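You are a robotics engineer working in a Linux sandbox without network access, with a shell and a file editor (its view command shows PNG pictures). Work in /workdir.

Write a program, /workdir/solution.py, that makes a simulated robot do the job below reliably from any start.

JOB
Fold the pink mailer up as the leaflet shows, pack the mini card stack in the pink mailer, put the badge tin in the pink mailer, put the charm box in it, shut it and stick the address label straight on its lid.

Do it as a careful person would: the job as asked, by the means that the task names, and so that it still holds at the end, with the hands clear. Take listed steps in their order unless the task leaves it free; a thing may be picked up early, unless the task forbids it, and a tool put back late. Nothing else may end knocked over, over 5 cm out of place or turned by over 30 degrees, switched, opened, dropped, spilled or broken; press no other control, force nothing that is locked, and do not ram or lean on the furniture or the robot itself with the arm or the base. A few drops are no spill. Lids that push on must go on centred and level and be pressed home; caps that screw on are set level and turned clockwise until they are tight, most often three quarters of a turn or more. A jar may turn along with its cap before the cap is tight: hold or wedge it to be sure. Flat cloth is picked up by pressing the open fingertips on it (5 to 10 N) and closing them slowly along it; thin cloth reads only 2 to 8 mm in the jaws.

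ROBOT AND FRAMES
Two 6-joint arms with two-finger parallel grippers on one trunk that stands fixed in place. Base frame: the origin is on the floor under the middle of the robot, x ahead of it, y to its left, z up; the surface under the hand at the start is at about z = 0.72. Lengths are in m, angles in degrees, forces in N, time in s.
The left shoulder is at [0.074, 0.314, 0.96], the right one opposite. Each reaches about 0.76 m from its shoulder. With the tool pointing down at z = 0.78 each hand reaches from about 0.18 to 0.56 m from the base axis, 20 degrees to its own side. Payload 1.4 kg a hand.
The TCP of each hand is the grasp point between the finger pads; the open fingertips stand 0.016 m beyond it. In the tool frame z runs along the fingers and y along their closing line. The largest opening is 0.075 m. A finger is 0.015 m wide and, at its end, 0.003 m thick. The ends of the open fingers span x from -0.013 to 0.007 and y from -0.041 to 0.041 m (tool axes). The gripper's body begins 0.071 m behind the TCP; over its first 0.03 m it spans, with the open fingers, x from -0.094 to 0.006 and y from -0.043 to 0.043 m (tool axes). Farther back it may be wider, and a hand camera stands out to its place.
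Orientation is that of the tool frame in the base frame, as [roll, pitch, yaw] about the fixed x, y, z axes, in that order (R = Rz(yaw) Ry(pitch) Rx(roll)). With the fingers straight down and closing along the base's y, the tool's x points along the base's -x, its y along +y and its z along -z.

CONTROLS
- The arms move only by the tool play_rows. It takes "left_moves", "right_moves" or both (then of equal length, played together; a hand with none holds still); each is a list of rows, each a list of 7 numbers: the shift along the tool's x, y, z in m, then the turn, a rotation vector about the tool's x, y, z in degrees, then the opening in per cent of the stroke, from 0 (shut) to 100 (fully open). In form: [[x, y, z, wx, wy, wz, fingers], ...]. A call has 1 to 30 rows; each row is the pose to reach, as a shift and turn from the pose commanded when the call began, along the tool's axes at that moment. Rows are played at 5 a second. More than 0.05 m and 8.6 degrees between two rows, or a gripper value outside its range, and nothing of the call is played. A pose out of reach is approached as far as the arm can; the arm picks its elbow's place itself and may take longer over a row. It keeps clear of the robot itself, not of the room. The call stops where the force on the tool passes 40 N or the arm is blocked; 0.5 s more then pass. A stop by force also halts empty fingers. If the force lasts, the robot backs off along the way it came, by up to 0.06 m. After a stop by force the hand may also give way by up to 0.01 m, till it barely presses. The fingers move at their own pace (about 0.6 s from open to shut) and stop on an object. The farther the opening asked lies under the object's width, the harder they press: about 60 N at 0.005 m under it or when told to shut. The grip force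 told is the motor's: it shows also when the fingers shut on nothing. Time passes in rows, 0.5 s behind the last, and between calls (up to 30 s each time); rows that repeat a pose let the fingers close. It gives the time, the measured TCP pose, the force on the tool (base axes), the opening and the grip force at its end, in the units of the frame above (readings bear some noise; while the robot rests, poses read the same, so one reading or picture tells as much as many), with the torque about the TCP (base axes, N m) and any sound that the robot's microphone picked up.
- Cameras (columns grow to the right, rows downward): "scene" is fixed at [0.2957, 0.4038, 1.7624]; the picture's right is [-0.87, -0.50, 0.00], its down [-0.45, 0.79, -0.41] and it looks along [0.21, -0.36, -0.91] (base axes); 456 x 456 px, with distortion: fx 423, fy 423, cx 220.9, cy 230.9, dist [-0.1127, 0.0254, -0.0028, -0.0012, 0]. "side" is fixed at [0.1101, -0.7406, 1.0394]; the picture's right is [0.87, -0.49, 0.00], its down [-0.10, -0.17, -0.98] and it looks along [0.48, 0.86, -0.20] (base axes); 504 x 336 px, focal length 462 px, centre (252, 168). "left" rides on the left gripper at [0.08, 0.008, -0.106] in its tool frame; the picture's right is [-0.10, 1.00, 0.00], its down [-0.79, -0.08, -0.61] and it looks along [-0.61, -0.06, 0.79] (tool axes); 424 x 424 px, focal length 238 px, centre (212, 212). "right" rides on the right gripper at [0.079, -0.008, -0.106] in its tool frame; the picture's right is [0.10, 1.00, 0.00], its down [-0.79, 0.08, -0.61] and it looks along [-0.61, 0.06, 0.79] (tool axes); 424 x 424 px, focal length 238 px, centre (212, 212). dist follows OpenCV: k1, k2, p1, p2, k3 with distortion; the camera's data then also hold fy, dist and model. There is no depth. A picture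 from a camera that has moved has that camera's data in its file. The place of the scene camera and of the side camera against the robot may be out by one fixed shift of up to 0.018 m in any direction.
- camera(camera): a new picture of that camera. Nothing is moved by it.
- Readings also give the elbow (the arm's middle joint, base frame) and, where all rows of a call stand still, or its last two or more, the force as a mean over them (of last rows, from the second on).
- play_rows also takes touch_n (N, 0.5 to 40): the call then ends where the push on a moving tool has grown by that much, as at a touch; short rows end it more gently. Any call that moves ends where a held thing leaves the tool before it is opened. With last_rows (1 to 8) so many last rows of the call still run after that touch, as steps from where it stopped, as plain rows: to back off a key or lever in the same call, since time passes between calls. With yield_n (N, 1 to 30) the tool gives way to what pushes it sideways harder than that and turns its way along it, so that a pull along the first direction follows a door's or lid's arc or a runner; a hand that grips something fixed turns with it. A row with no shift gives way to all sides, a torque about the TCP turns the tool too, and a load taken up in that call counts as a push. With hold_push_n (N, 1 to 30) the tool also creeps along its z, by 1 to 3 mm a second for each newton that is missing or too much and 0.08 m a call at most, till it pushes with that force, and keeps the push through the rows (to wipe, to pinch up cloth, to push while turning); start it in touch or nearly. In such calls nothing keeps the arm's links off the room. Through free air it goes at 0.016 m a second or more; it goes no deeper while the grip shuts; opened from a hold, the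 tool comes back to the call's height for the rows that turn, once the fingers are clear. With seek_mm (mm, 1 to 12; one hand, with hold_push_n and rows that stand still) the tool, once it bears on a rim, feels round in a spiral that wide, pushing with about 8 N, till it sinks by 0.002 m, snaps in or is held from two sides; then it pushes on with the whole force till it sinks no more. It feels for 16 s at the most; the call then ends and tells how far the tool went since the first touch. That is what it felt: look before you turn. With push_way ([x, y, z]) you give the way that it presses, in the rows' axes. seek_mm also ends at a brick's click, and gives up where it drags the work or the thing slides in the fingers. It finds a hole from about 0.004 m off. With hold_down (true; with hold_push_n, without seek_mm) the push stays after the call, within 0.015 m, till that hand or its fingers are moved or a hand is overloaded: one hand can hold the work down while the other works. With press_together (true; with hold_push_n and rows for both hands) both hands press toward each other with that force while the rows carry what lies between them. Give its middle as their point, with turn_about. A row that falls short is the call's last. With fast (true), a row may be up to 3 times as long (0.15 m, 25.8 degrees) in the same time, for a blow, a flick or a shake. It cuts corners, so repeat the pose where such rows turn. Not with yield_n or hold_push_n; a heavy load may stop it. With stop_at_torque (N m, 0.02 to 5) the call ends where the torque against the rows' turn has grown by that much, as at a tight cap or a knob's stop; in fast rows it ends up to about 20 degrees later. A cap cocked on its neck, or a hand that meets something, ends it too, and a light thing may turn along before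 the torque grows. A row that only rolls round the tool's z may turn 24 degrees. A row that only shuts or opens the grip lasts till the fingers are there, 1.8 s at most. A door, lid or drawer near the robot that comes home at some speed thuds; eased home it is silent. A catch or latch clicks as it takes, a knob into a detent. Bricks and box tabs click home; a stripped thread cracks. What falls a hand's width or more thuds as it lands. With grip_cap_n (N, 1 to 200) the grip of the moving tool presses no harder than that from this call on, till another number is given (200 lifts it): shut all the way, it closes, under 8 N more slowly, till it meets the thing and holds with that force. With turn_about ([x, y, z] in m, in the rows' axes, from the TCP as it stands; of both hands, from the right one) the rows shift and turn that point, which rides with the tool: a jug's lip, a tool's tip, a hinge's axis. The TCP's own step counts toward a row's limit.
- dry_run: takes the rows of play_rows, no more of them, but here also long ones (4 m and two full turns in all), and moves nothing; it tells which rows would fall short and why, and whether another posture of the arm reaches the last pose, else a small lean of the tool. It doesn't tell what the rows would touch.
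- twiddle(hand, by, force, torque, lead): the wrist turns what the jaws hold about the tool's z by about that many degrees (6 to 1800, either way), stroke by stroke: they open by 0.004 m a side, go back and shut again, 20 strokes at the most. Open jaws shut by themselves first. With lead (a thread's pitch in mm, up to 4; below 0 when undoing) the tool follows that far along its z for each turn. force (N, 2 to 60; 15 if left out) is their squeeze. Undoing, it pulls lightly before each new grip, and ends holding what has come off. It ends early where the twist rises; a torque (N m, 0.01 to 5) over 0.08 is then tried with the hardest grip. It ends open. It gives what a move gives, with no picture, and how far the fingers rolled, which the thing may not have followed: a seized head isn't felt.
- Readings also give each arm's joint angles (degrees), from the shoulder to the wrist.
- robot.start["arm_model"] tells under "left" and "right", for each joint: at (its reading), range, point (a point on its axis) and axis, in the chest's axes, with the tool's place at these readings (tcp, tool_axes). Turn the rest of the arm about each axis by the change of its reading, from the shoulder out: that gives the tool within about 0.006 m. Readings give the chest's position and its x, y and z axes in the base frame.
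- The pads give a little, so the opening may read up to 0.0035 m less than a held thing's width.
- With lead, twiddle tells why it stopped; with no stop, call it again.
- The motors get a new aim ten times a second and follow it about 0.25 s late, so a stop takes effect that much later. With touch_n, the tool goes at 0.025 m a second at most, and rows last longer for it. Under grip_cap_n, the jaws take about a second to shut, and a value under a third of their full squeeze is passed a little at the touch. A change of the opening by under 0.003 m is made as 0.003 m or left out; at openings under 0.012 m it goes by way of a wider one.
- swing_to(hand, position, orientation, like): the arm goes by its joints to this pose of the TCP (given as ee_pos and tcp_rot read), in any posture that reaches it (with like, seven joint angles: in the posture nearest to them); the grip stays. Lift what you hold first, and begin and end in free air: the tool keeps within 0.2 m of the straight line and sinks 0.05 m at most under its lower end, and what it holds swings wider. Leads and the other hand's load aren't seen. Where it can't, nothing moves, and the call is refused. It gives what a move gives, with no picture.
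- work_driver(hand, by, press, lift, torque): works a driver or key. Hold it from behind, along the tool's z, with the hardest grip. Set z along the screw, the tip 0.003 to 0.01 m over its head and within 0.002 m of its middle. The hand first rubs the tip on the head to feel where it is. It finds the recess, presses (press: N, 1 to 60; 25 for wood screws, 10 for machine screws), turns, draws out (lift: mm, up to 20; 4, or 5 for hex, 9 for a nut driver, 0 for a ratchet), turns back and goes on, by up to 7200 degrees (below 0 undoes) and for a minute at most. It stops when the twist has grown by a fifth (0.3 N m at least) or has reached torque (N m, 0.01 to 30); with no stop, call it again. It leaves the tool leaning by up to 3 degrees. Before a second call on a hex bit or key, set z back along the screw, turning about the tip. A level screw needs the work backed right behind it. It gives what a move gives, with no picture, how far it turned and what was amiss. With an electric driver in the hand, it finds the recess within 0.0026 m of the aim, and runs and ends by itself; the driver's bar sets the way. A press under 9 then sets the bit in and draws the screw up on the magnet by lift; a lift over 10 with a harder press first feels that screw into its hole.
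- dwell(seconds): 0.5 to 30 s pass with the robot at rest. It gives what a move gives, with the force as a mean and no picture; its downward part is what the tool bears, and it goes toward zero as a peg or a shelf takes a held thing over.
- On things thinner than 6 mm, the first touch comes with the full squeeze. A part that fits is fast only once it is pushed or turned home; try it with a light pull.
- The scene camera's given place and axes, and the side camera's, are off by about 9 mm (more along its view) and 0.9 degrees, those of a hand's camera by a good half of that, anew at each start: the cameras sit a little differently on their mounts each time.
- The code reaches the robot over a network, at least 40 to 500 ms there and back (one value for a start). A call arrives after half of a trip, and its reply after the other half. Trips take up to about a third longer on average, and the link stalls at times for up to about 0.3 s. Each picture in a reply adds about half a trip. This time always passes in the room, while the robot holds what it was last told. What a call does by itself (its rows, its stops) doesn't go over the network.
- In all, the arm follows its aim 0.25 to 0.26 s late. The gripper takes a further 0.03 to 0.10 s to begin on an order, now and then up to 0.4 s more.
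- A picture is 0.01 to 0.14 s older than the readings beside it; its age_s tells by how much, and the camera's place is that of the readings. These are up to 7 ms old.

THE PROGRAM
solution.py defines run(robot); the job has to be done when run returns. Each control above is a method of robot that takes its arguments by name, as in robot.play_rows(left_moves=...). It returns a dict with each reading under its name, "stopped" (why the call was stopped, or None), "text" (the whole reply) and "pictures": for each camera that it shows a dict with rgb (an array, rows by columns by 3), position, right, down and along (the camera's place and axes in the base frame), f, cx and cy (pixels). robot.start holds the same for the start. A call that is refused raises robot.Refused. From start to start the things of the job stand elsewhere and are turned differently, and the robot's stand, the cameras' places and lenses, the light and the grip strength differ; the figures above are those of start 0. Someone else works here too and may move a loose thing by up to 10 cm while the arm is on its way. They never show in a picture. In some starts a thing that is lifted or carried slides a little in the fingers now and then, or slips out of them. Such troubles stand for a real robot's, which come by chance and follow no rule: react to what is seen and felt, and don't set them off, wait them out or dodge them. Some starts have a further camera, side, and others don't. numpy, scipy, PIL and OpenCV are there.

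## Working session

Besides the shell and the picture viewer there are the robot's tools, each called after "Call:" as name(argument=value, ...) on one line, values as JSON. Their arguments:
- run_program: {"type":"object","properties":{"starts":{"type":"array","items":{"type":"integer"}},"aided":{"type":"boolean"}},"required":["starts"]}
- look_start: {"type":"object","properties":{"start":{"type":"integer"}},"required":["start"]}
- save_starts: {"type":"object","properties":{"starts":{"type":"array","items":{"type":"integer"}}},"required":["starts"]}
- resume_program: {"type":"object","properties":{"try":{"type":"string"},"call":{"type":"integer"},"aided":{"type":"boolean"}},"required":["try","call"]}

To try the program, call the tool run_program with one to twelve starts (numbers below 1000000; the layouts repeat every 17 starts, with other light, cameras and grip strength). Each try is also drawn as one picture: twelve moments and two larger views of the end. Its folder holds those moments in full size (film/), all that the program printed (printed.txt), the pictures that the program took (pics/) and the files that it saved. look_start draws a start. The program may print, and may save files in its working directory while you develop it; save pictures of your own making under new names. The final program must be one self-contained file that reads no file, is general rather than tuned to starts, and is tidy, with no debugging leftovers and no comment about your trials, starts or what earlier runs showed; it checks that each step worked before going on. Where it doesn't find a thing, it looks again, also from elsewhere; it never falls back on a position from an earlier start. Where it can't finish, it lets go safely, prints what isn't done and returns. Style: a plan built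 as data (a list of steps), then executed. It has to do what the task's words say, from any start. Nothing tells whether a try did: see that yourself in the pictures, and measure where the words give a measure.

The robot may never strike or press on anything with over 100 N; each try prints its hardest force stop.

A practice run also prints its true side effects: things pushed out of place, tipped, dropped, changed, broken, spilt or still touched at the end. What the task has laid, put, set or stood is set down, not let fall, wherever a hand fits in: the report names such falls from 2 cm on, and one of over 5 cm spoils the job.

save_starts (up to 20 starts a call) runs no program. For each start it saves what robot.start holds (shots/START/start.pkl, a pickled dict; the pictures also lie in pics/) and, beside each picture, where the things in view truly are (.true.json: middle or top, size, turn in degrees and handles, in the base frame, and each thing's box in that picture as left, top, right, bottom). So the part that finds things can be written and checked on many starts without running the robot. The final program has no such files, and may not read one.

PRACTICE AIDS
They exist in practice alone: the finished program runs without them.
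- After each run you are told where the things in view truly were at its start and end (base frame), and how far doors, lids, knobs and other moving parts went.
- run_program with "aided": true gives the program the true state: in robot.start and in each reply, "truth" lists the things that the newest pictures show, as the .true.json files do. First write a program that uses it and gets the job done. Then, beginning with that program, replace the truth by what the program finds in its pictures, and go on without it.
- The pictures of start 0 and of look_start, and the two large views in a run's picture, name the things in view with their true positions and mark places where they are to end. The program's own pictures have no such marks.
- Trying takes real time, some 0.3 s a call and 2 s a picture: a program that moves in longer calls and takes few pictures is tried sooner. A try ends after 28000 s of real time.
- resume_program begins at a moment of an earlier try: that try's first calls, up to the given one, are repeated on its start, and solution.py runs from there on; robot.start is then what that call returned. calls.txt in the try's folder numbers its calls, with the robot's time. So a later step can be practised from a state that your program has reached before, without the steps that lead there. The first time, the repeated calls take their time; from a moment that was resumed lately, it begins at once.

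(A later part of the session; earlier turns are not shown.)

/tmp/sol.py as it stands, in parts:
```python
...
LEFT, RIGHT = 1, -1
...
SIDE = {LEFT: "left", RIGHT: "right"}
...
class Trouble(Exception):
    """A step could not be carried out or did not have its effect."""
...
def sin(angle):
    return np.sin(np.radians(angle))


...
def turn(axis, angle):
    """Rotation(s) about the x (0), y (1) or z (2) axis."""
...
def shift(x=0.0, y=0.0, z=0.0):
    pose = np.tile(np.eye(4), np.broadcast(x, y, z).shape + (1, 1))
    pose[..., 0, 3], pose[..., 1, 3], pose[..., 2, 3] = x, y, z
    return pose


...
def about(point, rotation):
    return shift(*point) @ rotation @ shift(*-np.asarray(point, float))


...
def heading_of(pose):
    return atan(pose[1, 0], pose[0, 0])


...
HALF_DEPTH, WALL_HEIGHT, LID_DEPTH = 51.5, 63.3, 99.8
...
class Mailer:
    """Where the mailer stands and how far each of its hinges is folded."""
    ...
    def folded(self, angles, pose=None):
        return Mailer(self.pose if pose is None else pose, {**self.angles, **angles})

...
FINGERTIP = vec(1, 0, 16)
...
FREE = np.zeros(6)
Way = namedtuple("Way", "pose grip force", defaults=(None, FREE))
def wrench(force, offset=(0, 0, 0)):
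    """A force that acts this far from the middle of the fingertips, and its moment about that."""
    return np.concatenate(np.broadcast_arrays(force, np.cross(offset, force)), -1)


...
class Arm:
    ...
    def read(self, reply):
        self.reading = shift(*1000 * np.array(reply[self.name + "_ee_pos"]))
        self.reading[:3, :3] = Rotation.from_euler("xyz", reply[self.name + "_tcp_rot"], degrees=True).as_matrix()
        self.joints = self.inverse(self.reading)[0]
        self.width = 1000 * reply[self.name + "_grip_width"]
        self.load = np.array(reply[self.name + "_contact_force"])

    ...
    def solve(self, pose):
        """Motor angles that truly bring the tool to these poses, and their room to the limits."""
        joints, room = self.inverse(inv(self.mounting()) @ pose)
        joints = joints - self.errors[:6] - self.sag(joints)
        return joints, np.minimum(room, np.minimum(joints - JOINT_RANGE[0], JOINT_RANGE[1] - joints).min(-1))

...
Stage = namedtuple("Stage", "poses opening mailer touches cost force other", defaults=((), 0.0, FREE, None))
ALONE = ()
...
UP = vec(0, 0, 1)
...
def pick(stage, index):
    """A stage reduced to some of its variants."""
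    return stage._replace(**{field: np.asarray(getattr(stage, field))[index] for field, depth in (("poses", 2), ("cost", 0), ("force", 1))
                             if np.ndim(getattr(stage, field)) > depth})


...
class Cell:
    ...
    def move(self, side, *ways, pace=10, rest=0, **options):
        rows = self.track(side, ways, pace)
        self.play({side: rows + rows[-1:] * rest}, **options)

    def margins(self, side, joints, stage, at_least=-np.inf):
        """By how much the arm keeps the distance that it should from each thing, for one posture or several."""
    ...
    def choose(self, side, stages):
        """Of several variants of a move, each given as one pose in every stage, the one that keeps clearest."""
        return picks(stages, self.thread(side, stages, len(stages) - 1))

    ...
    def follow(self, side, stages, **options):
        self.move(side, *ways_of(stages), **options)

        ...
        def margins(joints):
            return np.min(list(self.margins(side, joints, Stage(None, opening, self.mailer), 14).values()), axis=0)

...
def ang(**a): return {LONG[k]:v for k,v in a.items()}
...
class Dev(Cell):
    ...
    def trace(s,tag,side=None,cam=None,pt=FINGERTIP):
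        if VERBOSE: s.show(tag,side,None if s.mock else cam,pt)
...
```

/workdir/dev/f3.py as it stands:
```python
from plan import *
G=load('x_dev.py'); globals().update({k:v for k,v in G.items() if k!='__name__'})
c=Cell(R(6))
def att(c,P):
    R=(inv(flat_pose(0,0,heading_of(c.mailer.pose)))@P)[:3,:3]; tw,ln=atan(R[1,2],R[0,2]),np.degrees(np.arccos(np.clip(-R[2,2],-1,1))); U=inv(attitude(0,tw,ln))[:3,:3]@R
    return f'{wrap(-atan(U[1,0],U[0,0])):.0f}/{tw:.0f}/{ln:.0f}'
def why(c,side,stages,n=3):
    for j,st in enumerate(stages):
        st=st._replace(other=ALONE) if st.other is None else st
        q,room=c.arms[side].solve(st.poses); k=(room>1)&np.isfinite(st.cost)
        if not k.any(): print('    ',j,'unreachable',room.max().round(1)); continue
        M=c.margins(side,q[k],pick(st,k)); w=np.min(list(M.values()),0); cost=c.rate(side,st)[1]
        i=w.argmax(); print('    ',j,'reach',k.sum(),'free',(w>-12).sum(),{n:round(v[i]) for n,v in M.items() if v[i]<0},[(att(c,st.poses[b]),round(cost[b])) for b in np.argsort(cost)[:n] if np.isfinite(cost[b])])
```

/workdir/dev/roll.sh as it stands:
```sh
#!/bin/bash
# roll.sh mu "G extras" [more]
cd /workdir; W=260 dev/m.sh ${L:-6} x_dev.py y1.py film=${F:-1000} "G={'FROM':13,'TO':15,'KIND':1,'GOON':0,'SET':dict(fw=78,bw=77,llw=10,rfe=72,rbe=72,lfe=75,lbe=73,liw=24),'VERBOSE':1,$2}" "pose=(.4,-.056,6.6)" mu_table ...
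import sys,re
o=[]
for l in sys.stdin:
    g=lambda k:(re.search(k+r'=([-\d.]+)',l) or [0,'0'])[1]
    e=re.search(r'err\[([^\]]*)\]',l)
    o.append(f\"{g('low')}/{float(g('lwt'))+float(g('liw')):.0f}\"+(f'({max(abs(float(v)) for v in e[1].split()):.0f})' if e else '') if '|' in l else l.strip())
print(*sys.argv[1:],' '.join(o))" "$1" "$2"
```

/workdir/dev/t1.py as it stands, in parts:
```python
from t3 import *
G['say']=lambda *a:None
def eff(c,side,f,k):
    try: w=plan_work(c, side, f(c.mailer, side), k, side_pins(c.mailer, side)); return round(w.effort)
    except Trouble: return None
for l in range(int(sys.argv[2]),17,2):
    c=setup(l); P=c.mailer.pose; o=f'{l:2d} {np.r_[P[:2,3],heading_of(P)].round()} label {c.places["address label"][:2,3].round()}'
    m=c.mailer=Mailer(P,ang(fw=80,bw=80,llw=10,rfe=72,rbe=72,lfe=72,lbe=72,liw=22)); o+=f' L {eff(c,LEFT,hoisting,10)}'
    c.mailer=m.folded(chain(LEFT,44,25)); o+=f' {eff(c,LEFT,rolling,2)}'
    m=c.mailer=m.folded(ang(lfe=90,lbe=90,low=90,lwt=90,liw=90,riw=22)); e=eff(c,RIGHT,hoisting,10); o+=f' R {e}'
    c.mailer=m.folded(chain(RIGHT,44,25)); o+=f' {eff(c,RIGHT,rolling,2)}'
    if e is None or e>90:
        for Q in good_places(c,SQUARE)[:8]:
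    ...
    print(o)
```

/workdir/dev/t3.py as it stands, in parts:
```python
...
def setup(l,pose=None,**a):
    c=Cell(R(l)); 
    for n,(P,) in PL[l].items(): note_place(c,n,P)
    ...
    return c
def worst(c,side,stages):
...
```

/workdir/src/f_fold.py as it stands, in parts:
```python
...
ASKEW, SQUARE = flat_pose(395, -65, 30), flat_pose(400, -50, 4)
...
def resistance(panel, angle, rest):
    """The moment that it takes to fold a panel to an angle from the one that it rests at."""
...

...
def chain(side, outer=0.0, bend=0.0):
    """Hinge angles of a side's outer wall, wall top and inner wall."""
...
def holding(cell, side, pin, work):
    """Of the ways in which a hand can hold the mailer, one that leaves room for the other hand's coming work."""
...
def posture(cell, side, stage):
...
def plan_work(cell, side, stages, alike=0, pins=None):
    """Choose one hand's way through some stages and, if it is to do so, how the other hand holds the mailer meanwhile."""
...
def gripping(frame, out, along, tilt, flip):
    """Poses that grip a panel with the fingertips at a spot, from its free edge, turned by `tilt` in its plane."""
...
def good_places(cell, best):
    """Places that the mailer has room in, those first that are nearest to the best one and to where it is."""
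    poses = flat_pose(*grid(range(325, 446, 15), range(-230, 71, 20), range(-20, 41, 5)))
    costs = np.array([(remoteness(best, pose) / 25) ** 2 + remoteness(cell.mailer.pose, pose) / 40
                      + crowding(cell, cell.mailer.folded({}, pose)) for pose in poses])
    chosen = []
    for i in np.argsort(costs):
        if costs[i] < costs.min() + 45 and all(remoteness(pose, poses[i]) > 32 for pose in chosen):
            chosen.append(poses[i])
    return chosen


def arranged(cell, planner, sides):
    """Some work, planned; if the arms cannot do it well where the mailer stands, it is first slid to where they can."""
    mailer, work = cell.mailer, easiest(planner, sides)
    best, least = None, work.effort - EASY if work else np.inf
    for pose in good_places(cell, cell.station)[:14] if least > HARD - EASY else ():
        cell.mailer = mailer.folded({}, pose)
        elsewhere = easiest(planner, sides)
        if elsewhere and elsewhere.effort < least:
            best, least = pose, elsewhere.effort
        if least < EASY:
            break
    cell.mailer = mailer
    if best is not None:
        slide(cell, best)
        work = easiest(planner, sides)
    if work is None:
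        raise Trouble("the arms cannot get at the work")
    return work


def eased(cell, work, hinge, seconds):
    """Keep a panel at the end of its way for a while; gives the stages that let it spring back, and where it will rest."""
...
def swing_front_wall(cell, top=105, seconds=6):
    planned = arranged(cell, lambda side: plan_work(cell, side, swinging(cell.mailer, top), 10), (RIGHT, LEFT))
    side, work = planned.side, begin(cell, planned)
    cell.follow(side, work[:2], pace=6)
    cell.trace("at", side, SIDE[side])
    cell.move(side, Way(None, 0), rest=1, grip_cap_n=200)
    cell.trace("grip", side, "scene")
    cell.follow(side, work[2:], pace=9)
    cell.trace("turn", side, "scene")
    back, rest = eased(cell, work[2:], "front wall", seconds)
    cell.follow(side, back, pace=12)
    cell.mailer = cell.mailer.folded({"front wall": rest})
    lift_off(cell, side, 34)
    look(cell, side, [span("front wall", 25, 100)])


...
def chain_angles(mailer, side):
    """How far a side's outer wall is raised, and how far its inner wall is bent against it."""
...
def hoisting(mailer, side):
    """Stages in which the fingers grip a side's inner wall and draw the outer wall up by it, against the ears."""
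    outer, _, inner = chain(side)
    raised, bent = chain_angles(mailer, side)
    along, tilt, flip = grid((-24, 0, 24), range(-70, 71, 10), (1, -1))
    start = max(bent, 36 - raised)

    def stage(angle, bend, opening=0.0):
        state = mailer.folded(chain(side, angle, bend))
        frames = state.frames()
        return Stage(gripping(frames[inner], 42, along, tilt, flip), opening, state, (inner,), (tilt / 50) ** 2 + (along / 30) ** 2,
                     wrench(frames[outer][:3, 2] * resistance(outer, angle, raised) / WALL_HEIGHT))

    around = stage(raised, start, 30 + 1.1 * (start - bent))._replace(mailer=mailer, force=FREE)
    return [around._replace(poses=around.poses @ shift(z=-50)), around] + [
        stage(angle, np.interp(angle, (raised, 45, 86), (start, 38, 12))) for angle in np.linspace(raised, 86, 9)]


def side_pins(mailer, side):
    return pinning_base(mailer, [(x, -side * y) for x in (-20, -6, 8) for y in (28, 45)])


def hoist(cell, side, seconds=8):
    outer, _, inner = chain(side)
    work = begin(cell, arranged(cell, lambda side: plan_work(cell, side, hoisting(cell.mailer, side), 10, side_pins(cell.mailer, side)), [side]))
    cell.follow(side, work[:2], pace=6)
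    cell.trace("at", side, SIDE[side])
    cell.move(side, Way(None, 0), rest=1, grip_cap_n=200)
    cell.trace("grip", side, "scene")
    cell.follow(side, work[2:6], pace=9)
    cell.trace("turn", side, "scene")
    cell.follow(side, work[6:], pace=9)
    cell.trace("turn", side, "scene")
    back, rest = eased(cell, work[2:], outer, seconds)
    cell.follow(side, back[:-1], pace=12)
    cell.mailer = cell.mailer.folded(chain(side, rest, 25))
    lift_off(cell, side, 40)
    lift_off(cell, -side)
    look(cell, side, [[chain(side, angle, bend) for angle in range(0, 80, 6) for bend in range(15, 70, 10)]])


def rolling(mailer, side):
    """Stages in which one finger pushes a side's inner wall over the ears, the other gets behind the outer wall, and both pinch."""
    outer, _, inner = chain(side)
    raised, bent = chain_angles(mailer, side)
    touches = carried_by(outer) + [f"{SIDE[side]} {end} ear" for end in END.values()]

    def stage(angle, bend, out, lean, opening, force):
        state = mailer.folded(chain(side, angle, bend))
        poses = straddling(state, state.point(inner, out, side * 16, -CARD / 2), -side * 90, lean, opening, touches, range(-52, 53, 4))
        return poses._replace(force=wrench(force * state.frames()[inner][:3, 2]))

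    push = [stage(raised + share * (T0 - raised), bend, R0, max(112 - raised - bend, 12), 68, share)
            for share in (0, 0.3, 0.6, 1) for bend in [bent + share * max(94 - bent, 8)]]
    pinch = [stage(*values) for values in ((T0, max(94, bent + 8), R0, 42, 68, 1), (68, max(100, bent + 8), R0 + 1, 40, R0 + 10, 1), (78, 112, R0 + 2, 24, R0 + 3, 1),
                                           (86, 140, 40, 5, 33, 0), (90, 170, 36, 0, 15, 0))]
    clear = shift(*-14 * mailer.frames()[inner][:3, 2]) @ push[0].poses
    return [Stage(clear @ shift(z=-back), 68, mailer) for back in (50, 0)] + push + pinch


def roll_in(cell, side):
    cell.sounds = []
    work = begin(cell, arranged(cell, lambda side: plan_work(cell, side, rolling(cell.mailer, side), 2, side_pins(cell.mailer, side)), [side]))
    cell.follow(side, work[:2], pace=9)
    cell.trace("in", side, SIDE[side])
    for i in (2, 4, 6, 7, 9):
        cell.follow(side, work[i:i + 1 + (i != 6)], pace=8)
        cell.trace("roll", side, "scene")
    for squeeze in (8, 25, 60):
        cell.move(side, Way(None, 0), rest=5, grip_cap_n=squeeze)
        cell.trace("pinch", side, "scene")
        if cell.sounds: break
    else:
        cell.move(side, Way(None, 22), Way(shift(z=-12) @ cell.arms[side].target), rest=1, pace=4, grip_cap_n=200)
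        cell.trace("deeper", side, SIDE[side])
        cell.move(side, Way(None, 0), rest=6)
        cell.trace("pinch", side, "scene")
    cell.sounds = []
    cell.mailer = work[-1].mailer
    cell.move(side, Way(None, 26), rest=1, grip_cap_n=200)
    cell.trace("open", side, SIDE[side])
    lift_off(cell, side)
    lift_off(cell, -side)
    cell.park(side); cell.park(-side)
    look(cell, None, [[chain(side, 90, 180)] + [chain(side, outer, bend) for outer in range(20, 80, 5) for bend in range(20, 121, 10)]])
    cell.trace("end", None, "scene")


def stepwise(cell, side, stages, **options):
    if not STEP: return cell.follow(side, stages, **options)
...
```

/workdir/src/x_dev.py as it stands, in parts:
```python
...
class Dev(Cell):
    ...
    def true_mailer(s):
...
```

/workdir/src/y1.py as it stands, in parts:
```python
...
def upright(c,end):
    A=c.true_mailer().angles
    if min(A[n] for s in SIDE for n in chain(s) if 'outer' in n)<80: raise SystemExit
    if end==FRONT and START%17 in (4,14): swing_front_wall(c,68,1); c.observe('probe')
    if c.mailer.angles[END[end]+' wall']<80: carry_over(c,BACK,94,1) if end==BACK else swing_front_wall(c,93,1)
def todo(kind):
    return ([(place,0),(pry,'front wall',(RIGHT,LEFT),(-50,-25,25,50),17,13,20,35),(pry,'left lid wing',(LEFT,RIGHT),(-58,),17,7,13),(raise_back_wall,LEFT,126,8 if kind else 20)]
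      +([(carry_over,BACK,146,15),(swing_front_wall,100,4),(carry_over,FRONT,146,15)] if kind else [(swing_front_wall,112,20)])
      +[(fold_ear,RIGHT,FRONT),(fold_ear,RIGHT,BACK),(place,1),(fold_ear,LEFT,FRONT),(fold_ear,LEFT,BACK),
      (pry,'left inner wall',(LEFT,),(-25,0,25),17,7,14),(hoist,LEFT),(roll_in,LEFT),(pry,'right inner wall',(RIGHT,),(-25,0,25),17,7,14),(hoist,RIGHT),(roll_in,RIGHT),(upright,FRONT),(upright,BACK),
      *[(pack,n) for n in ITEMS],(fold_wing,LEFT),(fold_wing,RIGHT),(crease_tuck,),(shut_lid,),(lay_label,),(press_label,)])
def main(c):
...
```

```bash
cd /workdir; cat src/e_things.py; cd dev; cat > t2.py <<'E'
from t3 import *
G['say']=lambda *a:None
def why2(c,side,st):
    o=[]
    for j,s in enumerate(st):
        s=s._replace(other=ALONE); q,room=c.arms[side].solve(s.poses); k=(room>1)&np.isfinite(s.cost+0*room)
        if not k.any(): o.append(f'{j}:r'); continue
        M=c.margins(side,q[k],pick(s,k)); w=np.min(list(M.values()),0); i=w.argmax()
        if w[i]<-2: o.append(f'{j}:'+str({n[:3]:round(v[i]) for n,v in M.items() if v[i]<0}))
    return ' '.join(o).replace("'",'')
for l in (10,12,7,6,15):
    c=setup(l); P=c.mailer.pose; m=Mailer(P,ang(fw=80,bw=80,llw=10,rfe=72,rbe=72,lfe=90,lbe=90,low=90,lwt=90,liw=90,riw=22)); c.mailer=m
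    print(l,'hoist',why2(c,RIGHT,hoisting(m,RIGHT))); m=c.mailer=m.folded(chain(RIGHT,44,25)); print('  roll',why2(c,RIGHT,rolling(m,RIGHT)))
E
python3 t2.py
```

```text
# ---------------------------------------------------------------- seeing the other things

Face = namedtuple("Face", "colours points outward sides", defaults=((1, -1),))
Thing = namedtuple("Thing", "faces size centre ranges")


def rim(corners, height, closed=True):
    """Points along an outline that runs anticlockwise, and their outward directions."""
    corners = np.array(corners, float)
    lines = list(zip(corners, np.roll(corners, -1, 0)))[:len(corners) - 1 + closed]
    gap = sum(np.linalg.norm(b - a) for a, b in lines) / 36
    spots = [(*(a + (b - a) * (k + 0.5) / n), height, *(unit(b - a)[::-1] * (1, -1)), 0)
             for a, b in lines for n in [max(round(np.linalg.norm(b - a) / gap), 1)] for k in range(n)]
    return np.split(np.array(spots), 2, axis=1)


def oblong(length, width, x=0.0):
    return [(x + a * length / 2, b * width / 2) for a, b in ((-1, -1), (1, -1), (1, 1), (-1, 1))]


def disc(diameter):
    return [(cos(angle) * diameter / 2, sin(angle) * diameter / 2) for angle in range(0, 360, 15)]


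MAT_TOP, FEEDER_TOP, ITEM_HEIGHT = 6.0, 75.0, 16.0
LABEL_LENGTH, LABEL_WIDTH = 78.0, 54.0
ANYWHERE = (330, 650, 90)
THINGS = {
    "mat": Thing([Face(("blue",), *rim(oblong(280, 180), MAT_TOP))], (280, 180, MAT_TOP), 0, ANYWHERE),
    "address label": Thing([Face(("white", "paper"), *rim(oblong(LABEL_LENGTH, LABEL_WIDTH), FEEDER_TOP)),
                            Face(("slate",), *rim([(-8, -59), (104, -59), (104, 59), (-8, 59)], FEEDER_TOP, False), (1, 0))],
                           (144, 118, FEEDER_TOP), 32, ANYWHERE),
    "leaflet": Thing([Face(("paper", "white", "red"), *rim([(50, 210), (0, 210), (0, -210), (50, -210)], 4, False), (1, 0)),
                      Face(("wood",), *rim([(0, 210), (0, -210)], 4, False), (-1, 1))], (160, 420, 300), 80, (220, 400, 25)),
    "table's edge": Thing([Face(("wood", "pink", "blue"), *rim([(0, 300), (0, -300)], 0, False))], (0, 0, 0), 0, (330, 0, 15)),
    "mini card stack": Thing([Face(("white", "paper", "teal"), *rim(oblong(85, 54), MAT_TOP + 11))],
                             (85, 54, MAT_TOP + ITEM_HEIGHT), 0, (220, 220, 90)),
    "badge tin": Thing([Face(("yellow",), *rim(disc(42), MAT_TOP + ITEM_HEIGHT))], (52, 52, MAT_TOP + ITEM_HEIGHT), 0, (220, 220, 0)),
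    "charm box": Thing([Face(("purple",), *rim(oblong(62, 42), MAT_TOP + 9))], (62, 42, MAT_TOP + ITEM_HEIGHT), 0, (220, 220, 90))}
ITEMS = ("mini card stack", "badge tin", "charm box")


def likeness(picture, colours):
    """How surely each pixel has one of these colours rather than another one that there is to see."""
    apart = np.log(cv2.GaussianBlur(picture.rgb, (0, 0), 0.5) / picture.cast + 8)[..., None, :] - np.log(np.add(list(COLOURS.values()), 8))
    light = apart.mean(-1)
    squares = ((apart - light[..., None]) ** 2).sum(-1) / 0.12 ** 2 + (light / 0.35) ** 2
    odds = np.exp(squares.min(-1, keepdims=True) - squares)
    return np.where(picture.covered, 0.3, odds @ np.isin(list(COLOURS), colours) / odds.sum(-1)).astype(np.float32)


def locate(picture, thing, near, ranges):
    """Where a picture shows a thing, within ranges of x, y and heading from a pose; None if it is not made out there."""
    images = [likeness(picture, face.colours) for face in thing.faces]
    radius = max(np.linalg.norm(thing.faces[0].points[:, :2], axis=1))
    pixel = np.linalg.norm(picture.eye - near[:3, 3]) / picture.focal[0]
    steps = np.geomspace(min(radius / 4, 16), pixel / 5, 5)

    def template(step):
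        depth = np.clip(step, 1.6 * pixel, None) + 1.5
        return [(image, np.concatenate([face.points - depth * face.outward, face.points + depth * face.outward]),
                 np.repeat(face.sides, len(face.points)) / len(face.points)) for image, face in zip(images, thing.faces)]

    pose = scan(picture, near, ranges, steps, radius, template)
    picture.rating = min(picture.at(image, picture.project(apply(pose, points))) @ weights for image, points, weights in template(pixel))
    return pose if picture.rating > 0.4 else None


def note_place(cell, name, pose):
    thing = THINGS[name]
    if name in ITEMS and "mat" in cell.blocks:
        on_mat = cell.blocks["mat"].distance(vec(*pose[:2, 3], TABLE + 1)) < 0
        pose = flat_pose(*pose[:2, 3], heading_of(pose), TABLE - MAT_TOP * (not on_mat))
    cell.places[name] = pose
    if thing.size[2]:
        cell.blocks[name] = Block(pose @ shift(thing.centre, 0, thing.size[2] / 2), thing.size)


def survey(cell, picture, names):
    """Find things in a picture of the whole table; tells which of them it does not show."""
    missing = []
    for name in names:
        near = cell.places.get("mat") if name in ITEMS else None
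        ranges = THINGS[name].ranges if near is not None or name not in ITEMS else (*ANYWHERE[:2], THINGS[name].ranges[2])
        pose = locate(picture, THINGS[name], flat_pose({"leaflet": 740, "table's edge": 150}.get(name, 450), 0, 0) if near is None else near, ranges)
        if pose is None:
            missing.append(name)
        else:
            note_place(cell, name, pose)
    return missing
10 hoist 0:{add: -32} 1:{add: -30} 2:{add: -30} 3:{add: -12}
  roll 0:{add: -12} 1:{add: -21} 2:{add: -7}
12 hoist 0:{bea: -14, add: -15} 1:{add: -39} 2:{add: -39} 3:{add: -5}
  roll 1:{add: -21} 2:{add: -12}
7 hoist 0:{add: -40} 1:{add: -28} 2:{add: -28}
  roll 0:{add: -12} 1:{add: -11}
6 hoist 1:{add: -27} 2:{add: -27}
  roll 1:{add: -3}
15 hoist 1:{add: -12} 2:{add: -12}
  roll 
```

```bash
cd /workdir; python3 - <<'E'
s=open('src/f_fold.py').read()
a=s.index('    start = max(bent, 36 - raised)'); b=s.index('def side_pins(')
s=s[:a]+'''    start = max(bent, 58 - raised)

    def stage(angle, bend, opening=0.0):
        state = mailer.folded(chain(side, angle, bend))
        frames = state.frames()
        return Stage(gripping(frames[inner], 36, along, tilt, flip), opening, state, (inner,), (tilt / 50) ** 2 + (along / 30) ** 2,
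                     wrench(frames[outer][:3, 2] * resistance(outer, angle, raised) / WALL_HEIGHT))

    centred = stage(raised, start, 36)._replace(force=FREE)
    under = shift(*-max(60 * sin(start - bent) - 6, 0) * centred.mailer.frames()[inner][:3, 2]) @ centred.poses
    return ([Stage(under @ shift(z=-back), 36, mailer, (inner,)) for back in (50, 0)] + [centred]
            + [stage(raised, bend) for bend in np.linspace(start, 100 - raised, 3)] + [stage(angle, 100 - angle) for angle in np.linspace(raised, 86, 7)[1:]])


'''+s[b:]
s=s.replace("hoisting(cell.mailer, side), 10,","hoisting(cell.mailer, side), 11,").replace('''    cell.follow(side, work[:2], pace=6)
    cell.trace("at", side, SIDE[side])
    cell.move(side, Way(None, 0), rest=1, grip_cap_n=200)
    cell.trace("grip", side, "scene")
    cell.follow(side, work[2:6], pace=9)
    cell.trace("turn", side, "scene")
    cell.follow(side, work[6:], pace=9)
    cell.trace("turn", side, "scene")
    back, rest = eased(cell, work[2:], outer, seconds)
    cell.follow(side, back[:-1], pace=12)
    cell.mailer = cell.mailer.folded(chain(side, rest, 25))''','''    cell.follow(side, work[:3], pace=6)
    cell.trace("at", side, SIDE[side])
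    cell.move(side, Way(None, 0), rest=1, grip_cap_n=200)
    cell.trace("grip", side, "scene")
    cell.follow(side, work[3:6], pace=9)
    cell.trace("turn", side, "scene")
    cell.follow(side, work[6:], pace=9)
    cell.trace("turn", side, "scene")
    back, rest = eased(cell, work[5:], outer, seconds)
    cell.follow(side, back[:-1], pace=12)
    cell.mailer = cell.mailer.folded(chain(side, rest, 48))''')
s=s.replace("max(112 - raised - bend, 12), 68, share)","max(112 - raised - bend, 12), 12 + 56 * share ** 2, share)").replace("Stage(clear @ shift(z=-back), 68, mailer)","Stage(clear @ shift(z=-back), 12, mailer)")
open('src/f_fold.py','w').write(s)
E
cd dev; sed -i 's/44,25/44,46/g; s/hoisting,10/hoisting,11/g' t1.py;  (python3 t1.py 86 0 > /tmp/a.txt & python3 t1.py 86 1 > /tmp/b.txt; wait); cat /tmp/a.txt /tmp/b.txt | cut -c1-220; cd ..;  dev/roll.sh .45 "'R0':32";  dev/roll.sh .9 "'R0':32"
```

```text
 0 [385. -50.   0.] label [ 491. -324.] L 10 34 R 36 53
 2 [340. -90.  25.] label [ 430. -528.] L None 68 R 35 40
 4 [400. -50.   5.] label [ 507. -438.] L 10 36 R 35 27
 6 [400. -50.   5.] label [ 458. -385.] L 10 36 R 18 27
 8 [ 445. -150.    0.] label [ 456. -515.] L 10 34 R 9 35
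10 [415.  10.  10.] label [ 381. -304.] L 10 36 R None 50 [400 -50   5]:None [430 -30   5]:None [400 -10   5]:None [400 -30  -5]:None [400 -30  15]:None [370 -30   5]:None [400 -70  -5]:None [430 -70   5]:None
12 [385. -30.   0.] label [ 388. -345.] L 10 34 R None 54 [400 -50   5]:None [385 -50  -5]:None [370 -30   5]:None [430 -50   0]:None [370 -70   5]:None [400 -10   5]:None [385 -50  15]:None [430 -30  10]:None
14 [385. -50.   0.] label [ 516. -315.] L 10 34 R 35 53
16 [325. -70.  15.] label [ 376. -505.] L None None R 35 57
 1 [400. -50.   5.] label [ 518. -432.] L 10 36 R 35 27
 3 [ 370. -130.   20.] label [ 382. -495.] L 60 60 R None 27 [400 -50   5]:35 [370 -70   5]:35 [400 -70  15]:35 [400 -90   5]:35 [385 -50  -5]:35 [430 -70   5]:35 [415 -70  -5]:35 [370 -30   5]:35
 5 [370. -70.  10.] label [ 469. -506.] L 33 45 R 35 28
 7 [ 415. -150.   10.] label [ 348. -449.] L 11 48 R None 38 [400 -50   5]:35 [400 -70  -5]:35 [430 -70   5]:35 [400 -90   5]:36 [370 -70   5]:36 [400 -70  15]:36 [400 -30  -5]:32 [430 -30   5]:35
 9 [385. -70.  10.] label [ 370. -524.] L 23 44 R 35 44
11 [370. -50.  15.] label [ 422. -469.] L None 50 R 35 47
13 [340. -70.  25.] label [ 439. -551.] L None 66 R 35 40
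15 [400. -50.   5.] label [ 425. -420.] L 10 36 R 36 27
.45 'R0':32 6.4/93(1) 80/21(4) 45/44 54/57(1) 64/90(1) 64/90(1) 84/108(1) 90/164(12) 90/163(12) 90/167(12) 90/168(12) 90/172(10) 52/95 52/95
.9 'R0':32 5.0/95(1) 82/20(5) 44/45 52/59(1) 64/90(1) 63/90(1) 85/106(2) 90/164(15) 90/163(15) 90/168(15) 90/168(15) 90/173(10) 52/95 52/95
```

```bash
cd /workdir/dev; cat >> t3.py <<'E'
def why2(c,side,st):
    o=[]
    for j,s in enumerate(st):
        s=s._replace(other=ALONE); q,room=c.arms[side].solve(s.poses); k=(room>1)&np.isfinite(s.cost+0*room)
        if not k.any(): o.append(f'{j}:r'); continue
        M=c.margins(side,q[k],pick(s,k)); w=np.min(list(M.values()),0); i=w.argmax()
        if w[i]<-2: o.append(f'{j}:'+str({n[:3]:round(v[i]) for n,v in M.items() if v[i]<0}))
    return ' '.join(o).replace("'",'')
E
cat > t2.py <<'E'
from t3 import *
G['say']=lambda *a:None
for l,p in ((10,None),(12,None),(1,None),(3,None),(11,None),(10,(400,50,10)),(12,(400,10,10))):
  for side in SIDE:
    c=setup(l,p); P=c.mailer.pose; m=Mailer(P,ang(fw=80,bw=80,llw=10,rfe=72,rbe=72,lfe=72,lbe=72,liw=22,riw=22)); 
    if side<0: m=m.folded(ang(low=90,lwt=90,liw=90,lfe=90,lbe=90))
    c.mailer=m; st=hoisting(m,side); o=why2(c,side,st)
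    try:
        w=c.choose(side,[s._replace(other=ALONE) for s in st]); o+=f' alone {c.effort:.0f} {worst(c,side,w)} {att(c,w[5].poses)}'
        pin=holding(c,-side,side_pins(m,side),w); o+=f' pin {c.effort:.0f} {att(c,pin.poses)} '+str([worst(c,-side,[pin._replace(mailer=s.mailer,other=posture(c,side,s))]) for s in w[-1:]])
    except Trouble as e: o+=' '+str(e)
    print(l,side,o)
E
python3 t2.py
```

```text
10 1  alone 0 {} -3/17/31 pin 10 60/60/24 [{'other arm': (-2, 0), 'mailer': (-2, 0)}]
10 -1 0:{add: -13} 1:{lea: -3, add: -15} no clear way for the right hand
12 1  alone 0 {} -3/17/31 pin 10 40/45/36 [{'mailer': (-4, 0)}]
12 -1 0:{add: -2} 1:{add: -24} 2:{add: -4} no clear way for the right hand
1 1  alone 0 {} -3/17/31 pin 10 40/45/36 [{'mailer': (-4, 0)}]
1 -1  alone 0 {} 3/-17/31 pin 35 -80/-67/36 [{'mailer': (-11, 0)}]
3 1  alone 13 {'mailer': (-7, 9)} 179/45/14 pin 34 60/68/36 [{'other arm': (-7, 0), 'mailer': (-7, 0)}]
3 -1 0:{add: -3} 1:{add: -5} no clear way for the right hand
11 1  no clear way for the left hand
11 -1  alone 0 {} 3/-17/31 pin 35 -80/-68/36 [{'mailer': (-11, 0)}]
10 1  alone 1 {'beam': (-2, 0)} -3/17/31 pin 10 40/45/36 [{'mailer': (-4, 0)}]
10 -1  alone 9 {'address label': (-6, 0), 'mailer': (-6, 5)} 2/-26/22 pin 35 -80/-67/36 [{'mailer': (-11, 0)}]
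12 1  alone 10 {'beam': (-6, 0), 'mat': (-2, 1)} -2/26/22 pin 10 40/45/36 [{'other arm': (-1, 0), 'mailer': (-4, 0)}]
12 -1  alone 11 {'address label': (-7, 1), 'mailer': (-6, 5)} 2/-26/22 pin 35 -80/-67/36 [{'mailer': (-11, 0)}]
```

```bash
cd /workdir; sed -i 's/for x in (-20, -6, 8) for y in (28, 45)\])$/for x in (-20, -6, 8) for y in (8, 26, 44)])/; s/good_places(cell, cell.station)\[:14\]/good_places(cell, cell.station)[:40]/; s/range(-230, 71, 20)/range(-230, 91, 20)/' src/f_fold.py; cd dev; cat > t1.py <<'E'
from t3 import *
G['say']=lambda *a:None
def eff(c,side,f,k):
    try: w=plan_work(c, side, f(c.mailer, side), k, side_pins(c.mailer, side)); return round(w.effort)
    except Trouble: return None
for l in range(int(sys.argv[2]),17,2):
    c=setup(l); P=c.mailer.pose; c.mailer=Mailer(P,ang(fw=80,bw=80,llw=10,rfe=72,rbe=72)); P=good_places(c,SQUARE)[0]; o=f'{l:2d} {np.r_[P[:2,3],heading_of(P)].round()}'
    m=c.mailer=Mailer(P,ang(fw=80,bw=80,llw=10,rfe=72,rbe=72,lfe=72,lbe=72,liw=22)); o+=f' L {eff(c,LEFT,hoisting,11)}'
    c.mailer=m.folded(chain(LEFT,44,46)); o+=f' {eff(c,LEFT,rolling,2)}'
    m=c.mailer=m.folded(ang(lfe=90,lbe=90,low=90,lwt=90,liw=90,riw=22)); e=eff(c,RIGHT,hoisting,11); o+=f' R {e}'
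    c.mailer=m.folded(chain(RIGHT,44,46)); o+=f' {eff(c,RIGHT,rolling,2)}'; c.mailer=m
    if e is None or e>90:
        t=time.time()
        for i,Q in enumerate(good_places(c,SQUARE)[:40]):
            c.mailer=m.folded({},Q); e=eff(c,RIGHT,hoisting,11)
            if e is not None:
                o+=f' {i}{np.r_[Q[:2,3],heading_of(Q)].round().astype(int)}:{e}'
                if e<35: break
        o+=f' {time.time()-t:.0f}s'
    print(o)
E
(python3 t1.py 86 0 > /tmp/a.txt & python3 t1.py 86 1 > /tmp/b.txt; wait); cat /tmp/a.txt /tmp/b.txt | cut -c1-220
```

```text
 0 [385. -50.   0.] L 8 35 R 8 31
 2 [340. -90.  25.] L None 69 R 29 29
 4 [400. -50.   5.] L 9 36 R 9 29
 6 [400. -50.   5.] L 9 36 R 17 29
 8 [ 445. -150.    0.] L 8 33 R 8 34
10 [415.  10.  10.] L 8 36 R None 28 13[415  30  20]:35 17[400  50   5]:33 7s
12 [385. -30.   0.] L 7 34 R None 31 7[400  10   5]:33 5s
14 [385. -50.   0.] L 8 35 R 8 31
16 [340. -90.  20.] L None 61 R 29 29
 1 [400. -50.   5.] L 9 36 R 9 29
 3 [ 370. -130.   20.] L 52 62 R None 29 0[400 -50   5]:9 5s
 5 [370. -70.  10.] L 33 45 R 18 29
 7 [ 415. -150.   10.] L 10 49 R None 27 0[400 -50   5]:9 5s
 9 [385. -70.  10.] L 23 44 R 16 28
11 [370. -50.  15.] L None 50 R 23 28
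13 [325. -70.  20.] L None 150 R 29 29
15 [400. -50.   5.] L 9 36 R 10 29
```

```bash
cd /workdir; python3 - <<'E'
s=open('src/f_fold.py').read()
a=s.index('    else:\n        cell.move(side, Way(None, 22), Way(shift(z=-12)'); b=s.index('    cell.sounds = []\n    cell.mailer = work[-1].mailer')
s=s[:a]+'''    grip = cell.arms[side].target
    for tag, way in (("down", Way(grip, None, wrench(-12 * UP))), ("rock", Way(grip @ about(FINGERTIP, turn(0, 9)))),
                     ("rock", Way(grip @ about(FINGERTIP, turn(0, -9))))):
        if not cell.sounds:
            cell.move(side, way, rest=2, pace=4)
            cell.trace(tag, side, "scene")
            cell.move(side, Way(grip), pace=4)
    if not cell.sounds:
        cell.move(side, Way(None, 22), Way(shift(z=-12) @ cell.arms[side].target), rest=1, pace=4, grip_cap_n=200)
        cell.trace("deeper", side, SIDE[side])
        cell.move(side, Way(None, 0), rest=6)
        cell.trace("pinch", side, "scene")
'''+s[b:]
s=s.replace('''    cell.trace("end", None, "scene")
''','''    cell.trace("end", None, "scene")
    if chain_angles(cell.mailer, side)[1] < 160:
        raise Trouble(f"the {SIDE[side]} wall has sprung open")
''')
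open('src/f_fold.py','w').write(s)
y=open('src/y1.py').read()
y=y.replace("if 'outer' in n)<80: raise SystemExit","if 'outer' in n)<80: return")
y=y.replace("def todo(kind):","""def guard(c,k):
    A=c.true_mailer().angles
    if (min(A[n] for s in SIDE for n in chain(s) if 'outer' in n) if k==0 else A['lid'])<78: raise SystemExit
def todo(kind):""").replace("(shut_lid,),(lay_label,)","(guard,0),(shut_lid,),(guard,1),(lay_label,)")
open('src/y1.py','w').write(y)
E
sed -i "s/ turn \\\\| done/ turn \\\\| rock \\\\| down \\\\| done/" dev/roll.sh; dev/roll.sh .7 "'R0':32"; cat dev/mk2.py; cat dev/o.sh; W=150 dev/m.sh 6 x_dev.py y1.py film=1000 "G={'FROM':15,'TO':19,'KIND':1,'GOON':1,'SET':dict(fw=87,bw=87,llw=10,rfe=72,rbe=72,lfe=90,lbe=90,low=90,lwt=90,liw=90),'VERBOSE':1}" "pose=(.4,-.056,6.6)" mu_table=.45 mu_finger=.7 | grep '>>\|done\|TROUB\|SOUND\|Err'
```

```text
.7 'R0':32 5.9/94(1) 80/21(5) 44/44 52/57(1) 64/90(1) 63/90(1) 84/107(1) 90/164(14) 90/163(14) 90/167(14) 90/168(14) 90/169(14) 90/169(13) 91/170(12) 90/174(10) 54/102 TROUBLE the left wall has sprung open 53/108(1) 51/116(1) 50/117(1) 80/117(4) 90/167(10) 90/167(10) 90/171(10) 90/171(10) 90/171(10) 90/171(10) 90/175(9) SOUND #61 a click 90/178(5) 88/153 TROUBLE the left wall has sprung open
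import sys,os
d=os.path.dirname(os.path.abspath(__file__))+'/../src/'
def source(extra): return '\n\n'.join(open(d+f).read() for f in sorted(x for x in os.listdir(d) if x[0]<'x' and x.endswith('.py'))+list(extra))
if __name__=='__main__': open(d+'../solution.py','w').write(source(sys.argv[1:]))
#!/bin/bash
# o.sh RUN [grep]
cd /workdir; for d in runs/$1_*; do echo "== $d"; grep -v "   best \|   thread " $d/out.txt | grep -E "${2:-.}" | sed 's/ 72[12]\.[0-9]\]/]/; s/ 0\.0 / /' | cut -c1-${W:-190}; done
   SOUND #3 a click
>> pry right inner wall
#24 t35 done | [395.1 -45. ] 2.3 fw=87 bw=87 lfe=90 lbe=90 low=90 lwt=90 liw=90 llw=10 rfe=72 rbe=72 riw=24
>> hoist -1
#37 t76 done | [394.1 -45.2] 2.5 fw=84 bw=84 lfe=90 lbe=90 low=90 lwt=90 liw=90 llw=10 rfe=80 rbe=79 row=43 rwt=19 riw=25
>> roll_in -1
   SOUND #48 a click
#53 t112 done | [393.7 -45. ] 2.5 fw=85 bw=85 lfe=90 lbe=90 low=90 lwt=90 liw=90 llw=10 rfe=89 rbe=89 row=89 rwt=90 riw=90
>> upright -1
#53 t112 done | [393.7 -45. ] 2.5 fw=85 bw=85 lfe=90 lbe=90 low=90 lwt=90 liw=90 llw=10 rfe=89 rbe=89 row=89 rwt=90 riw=90
```

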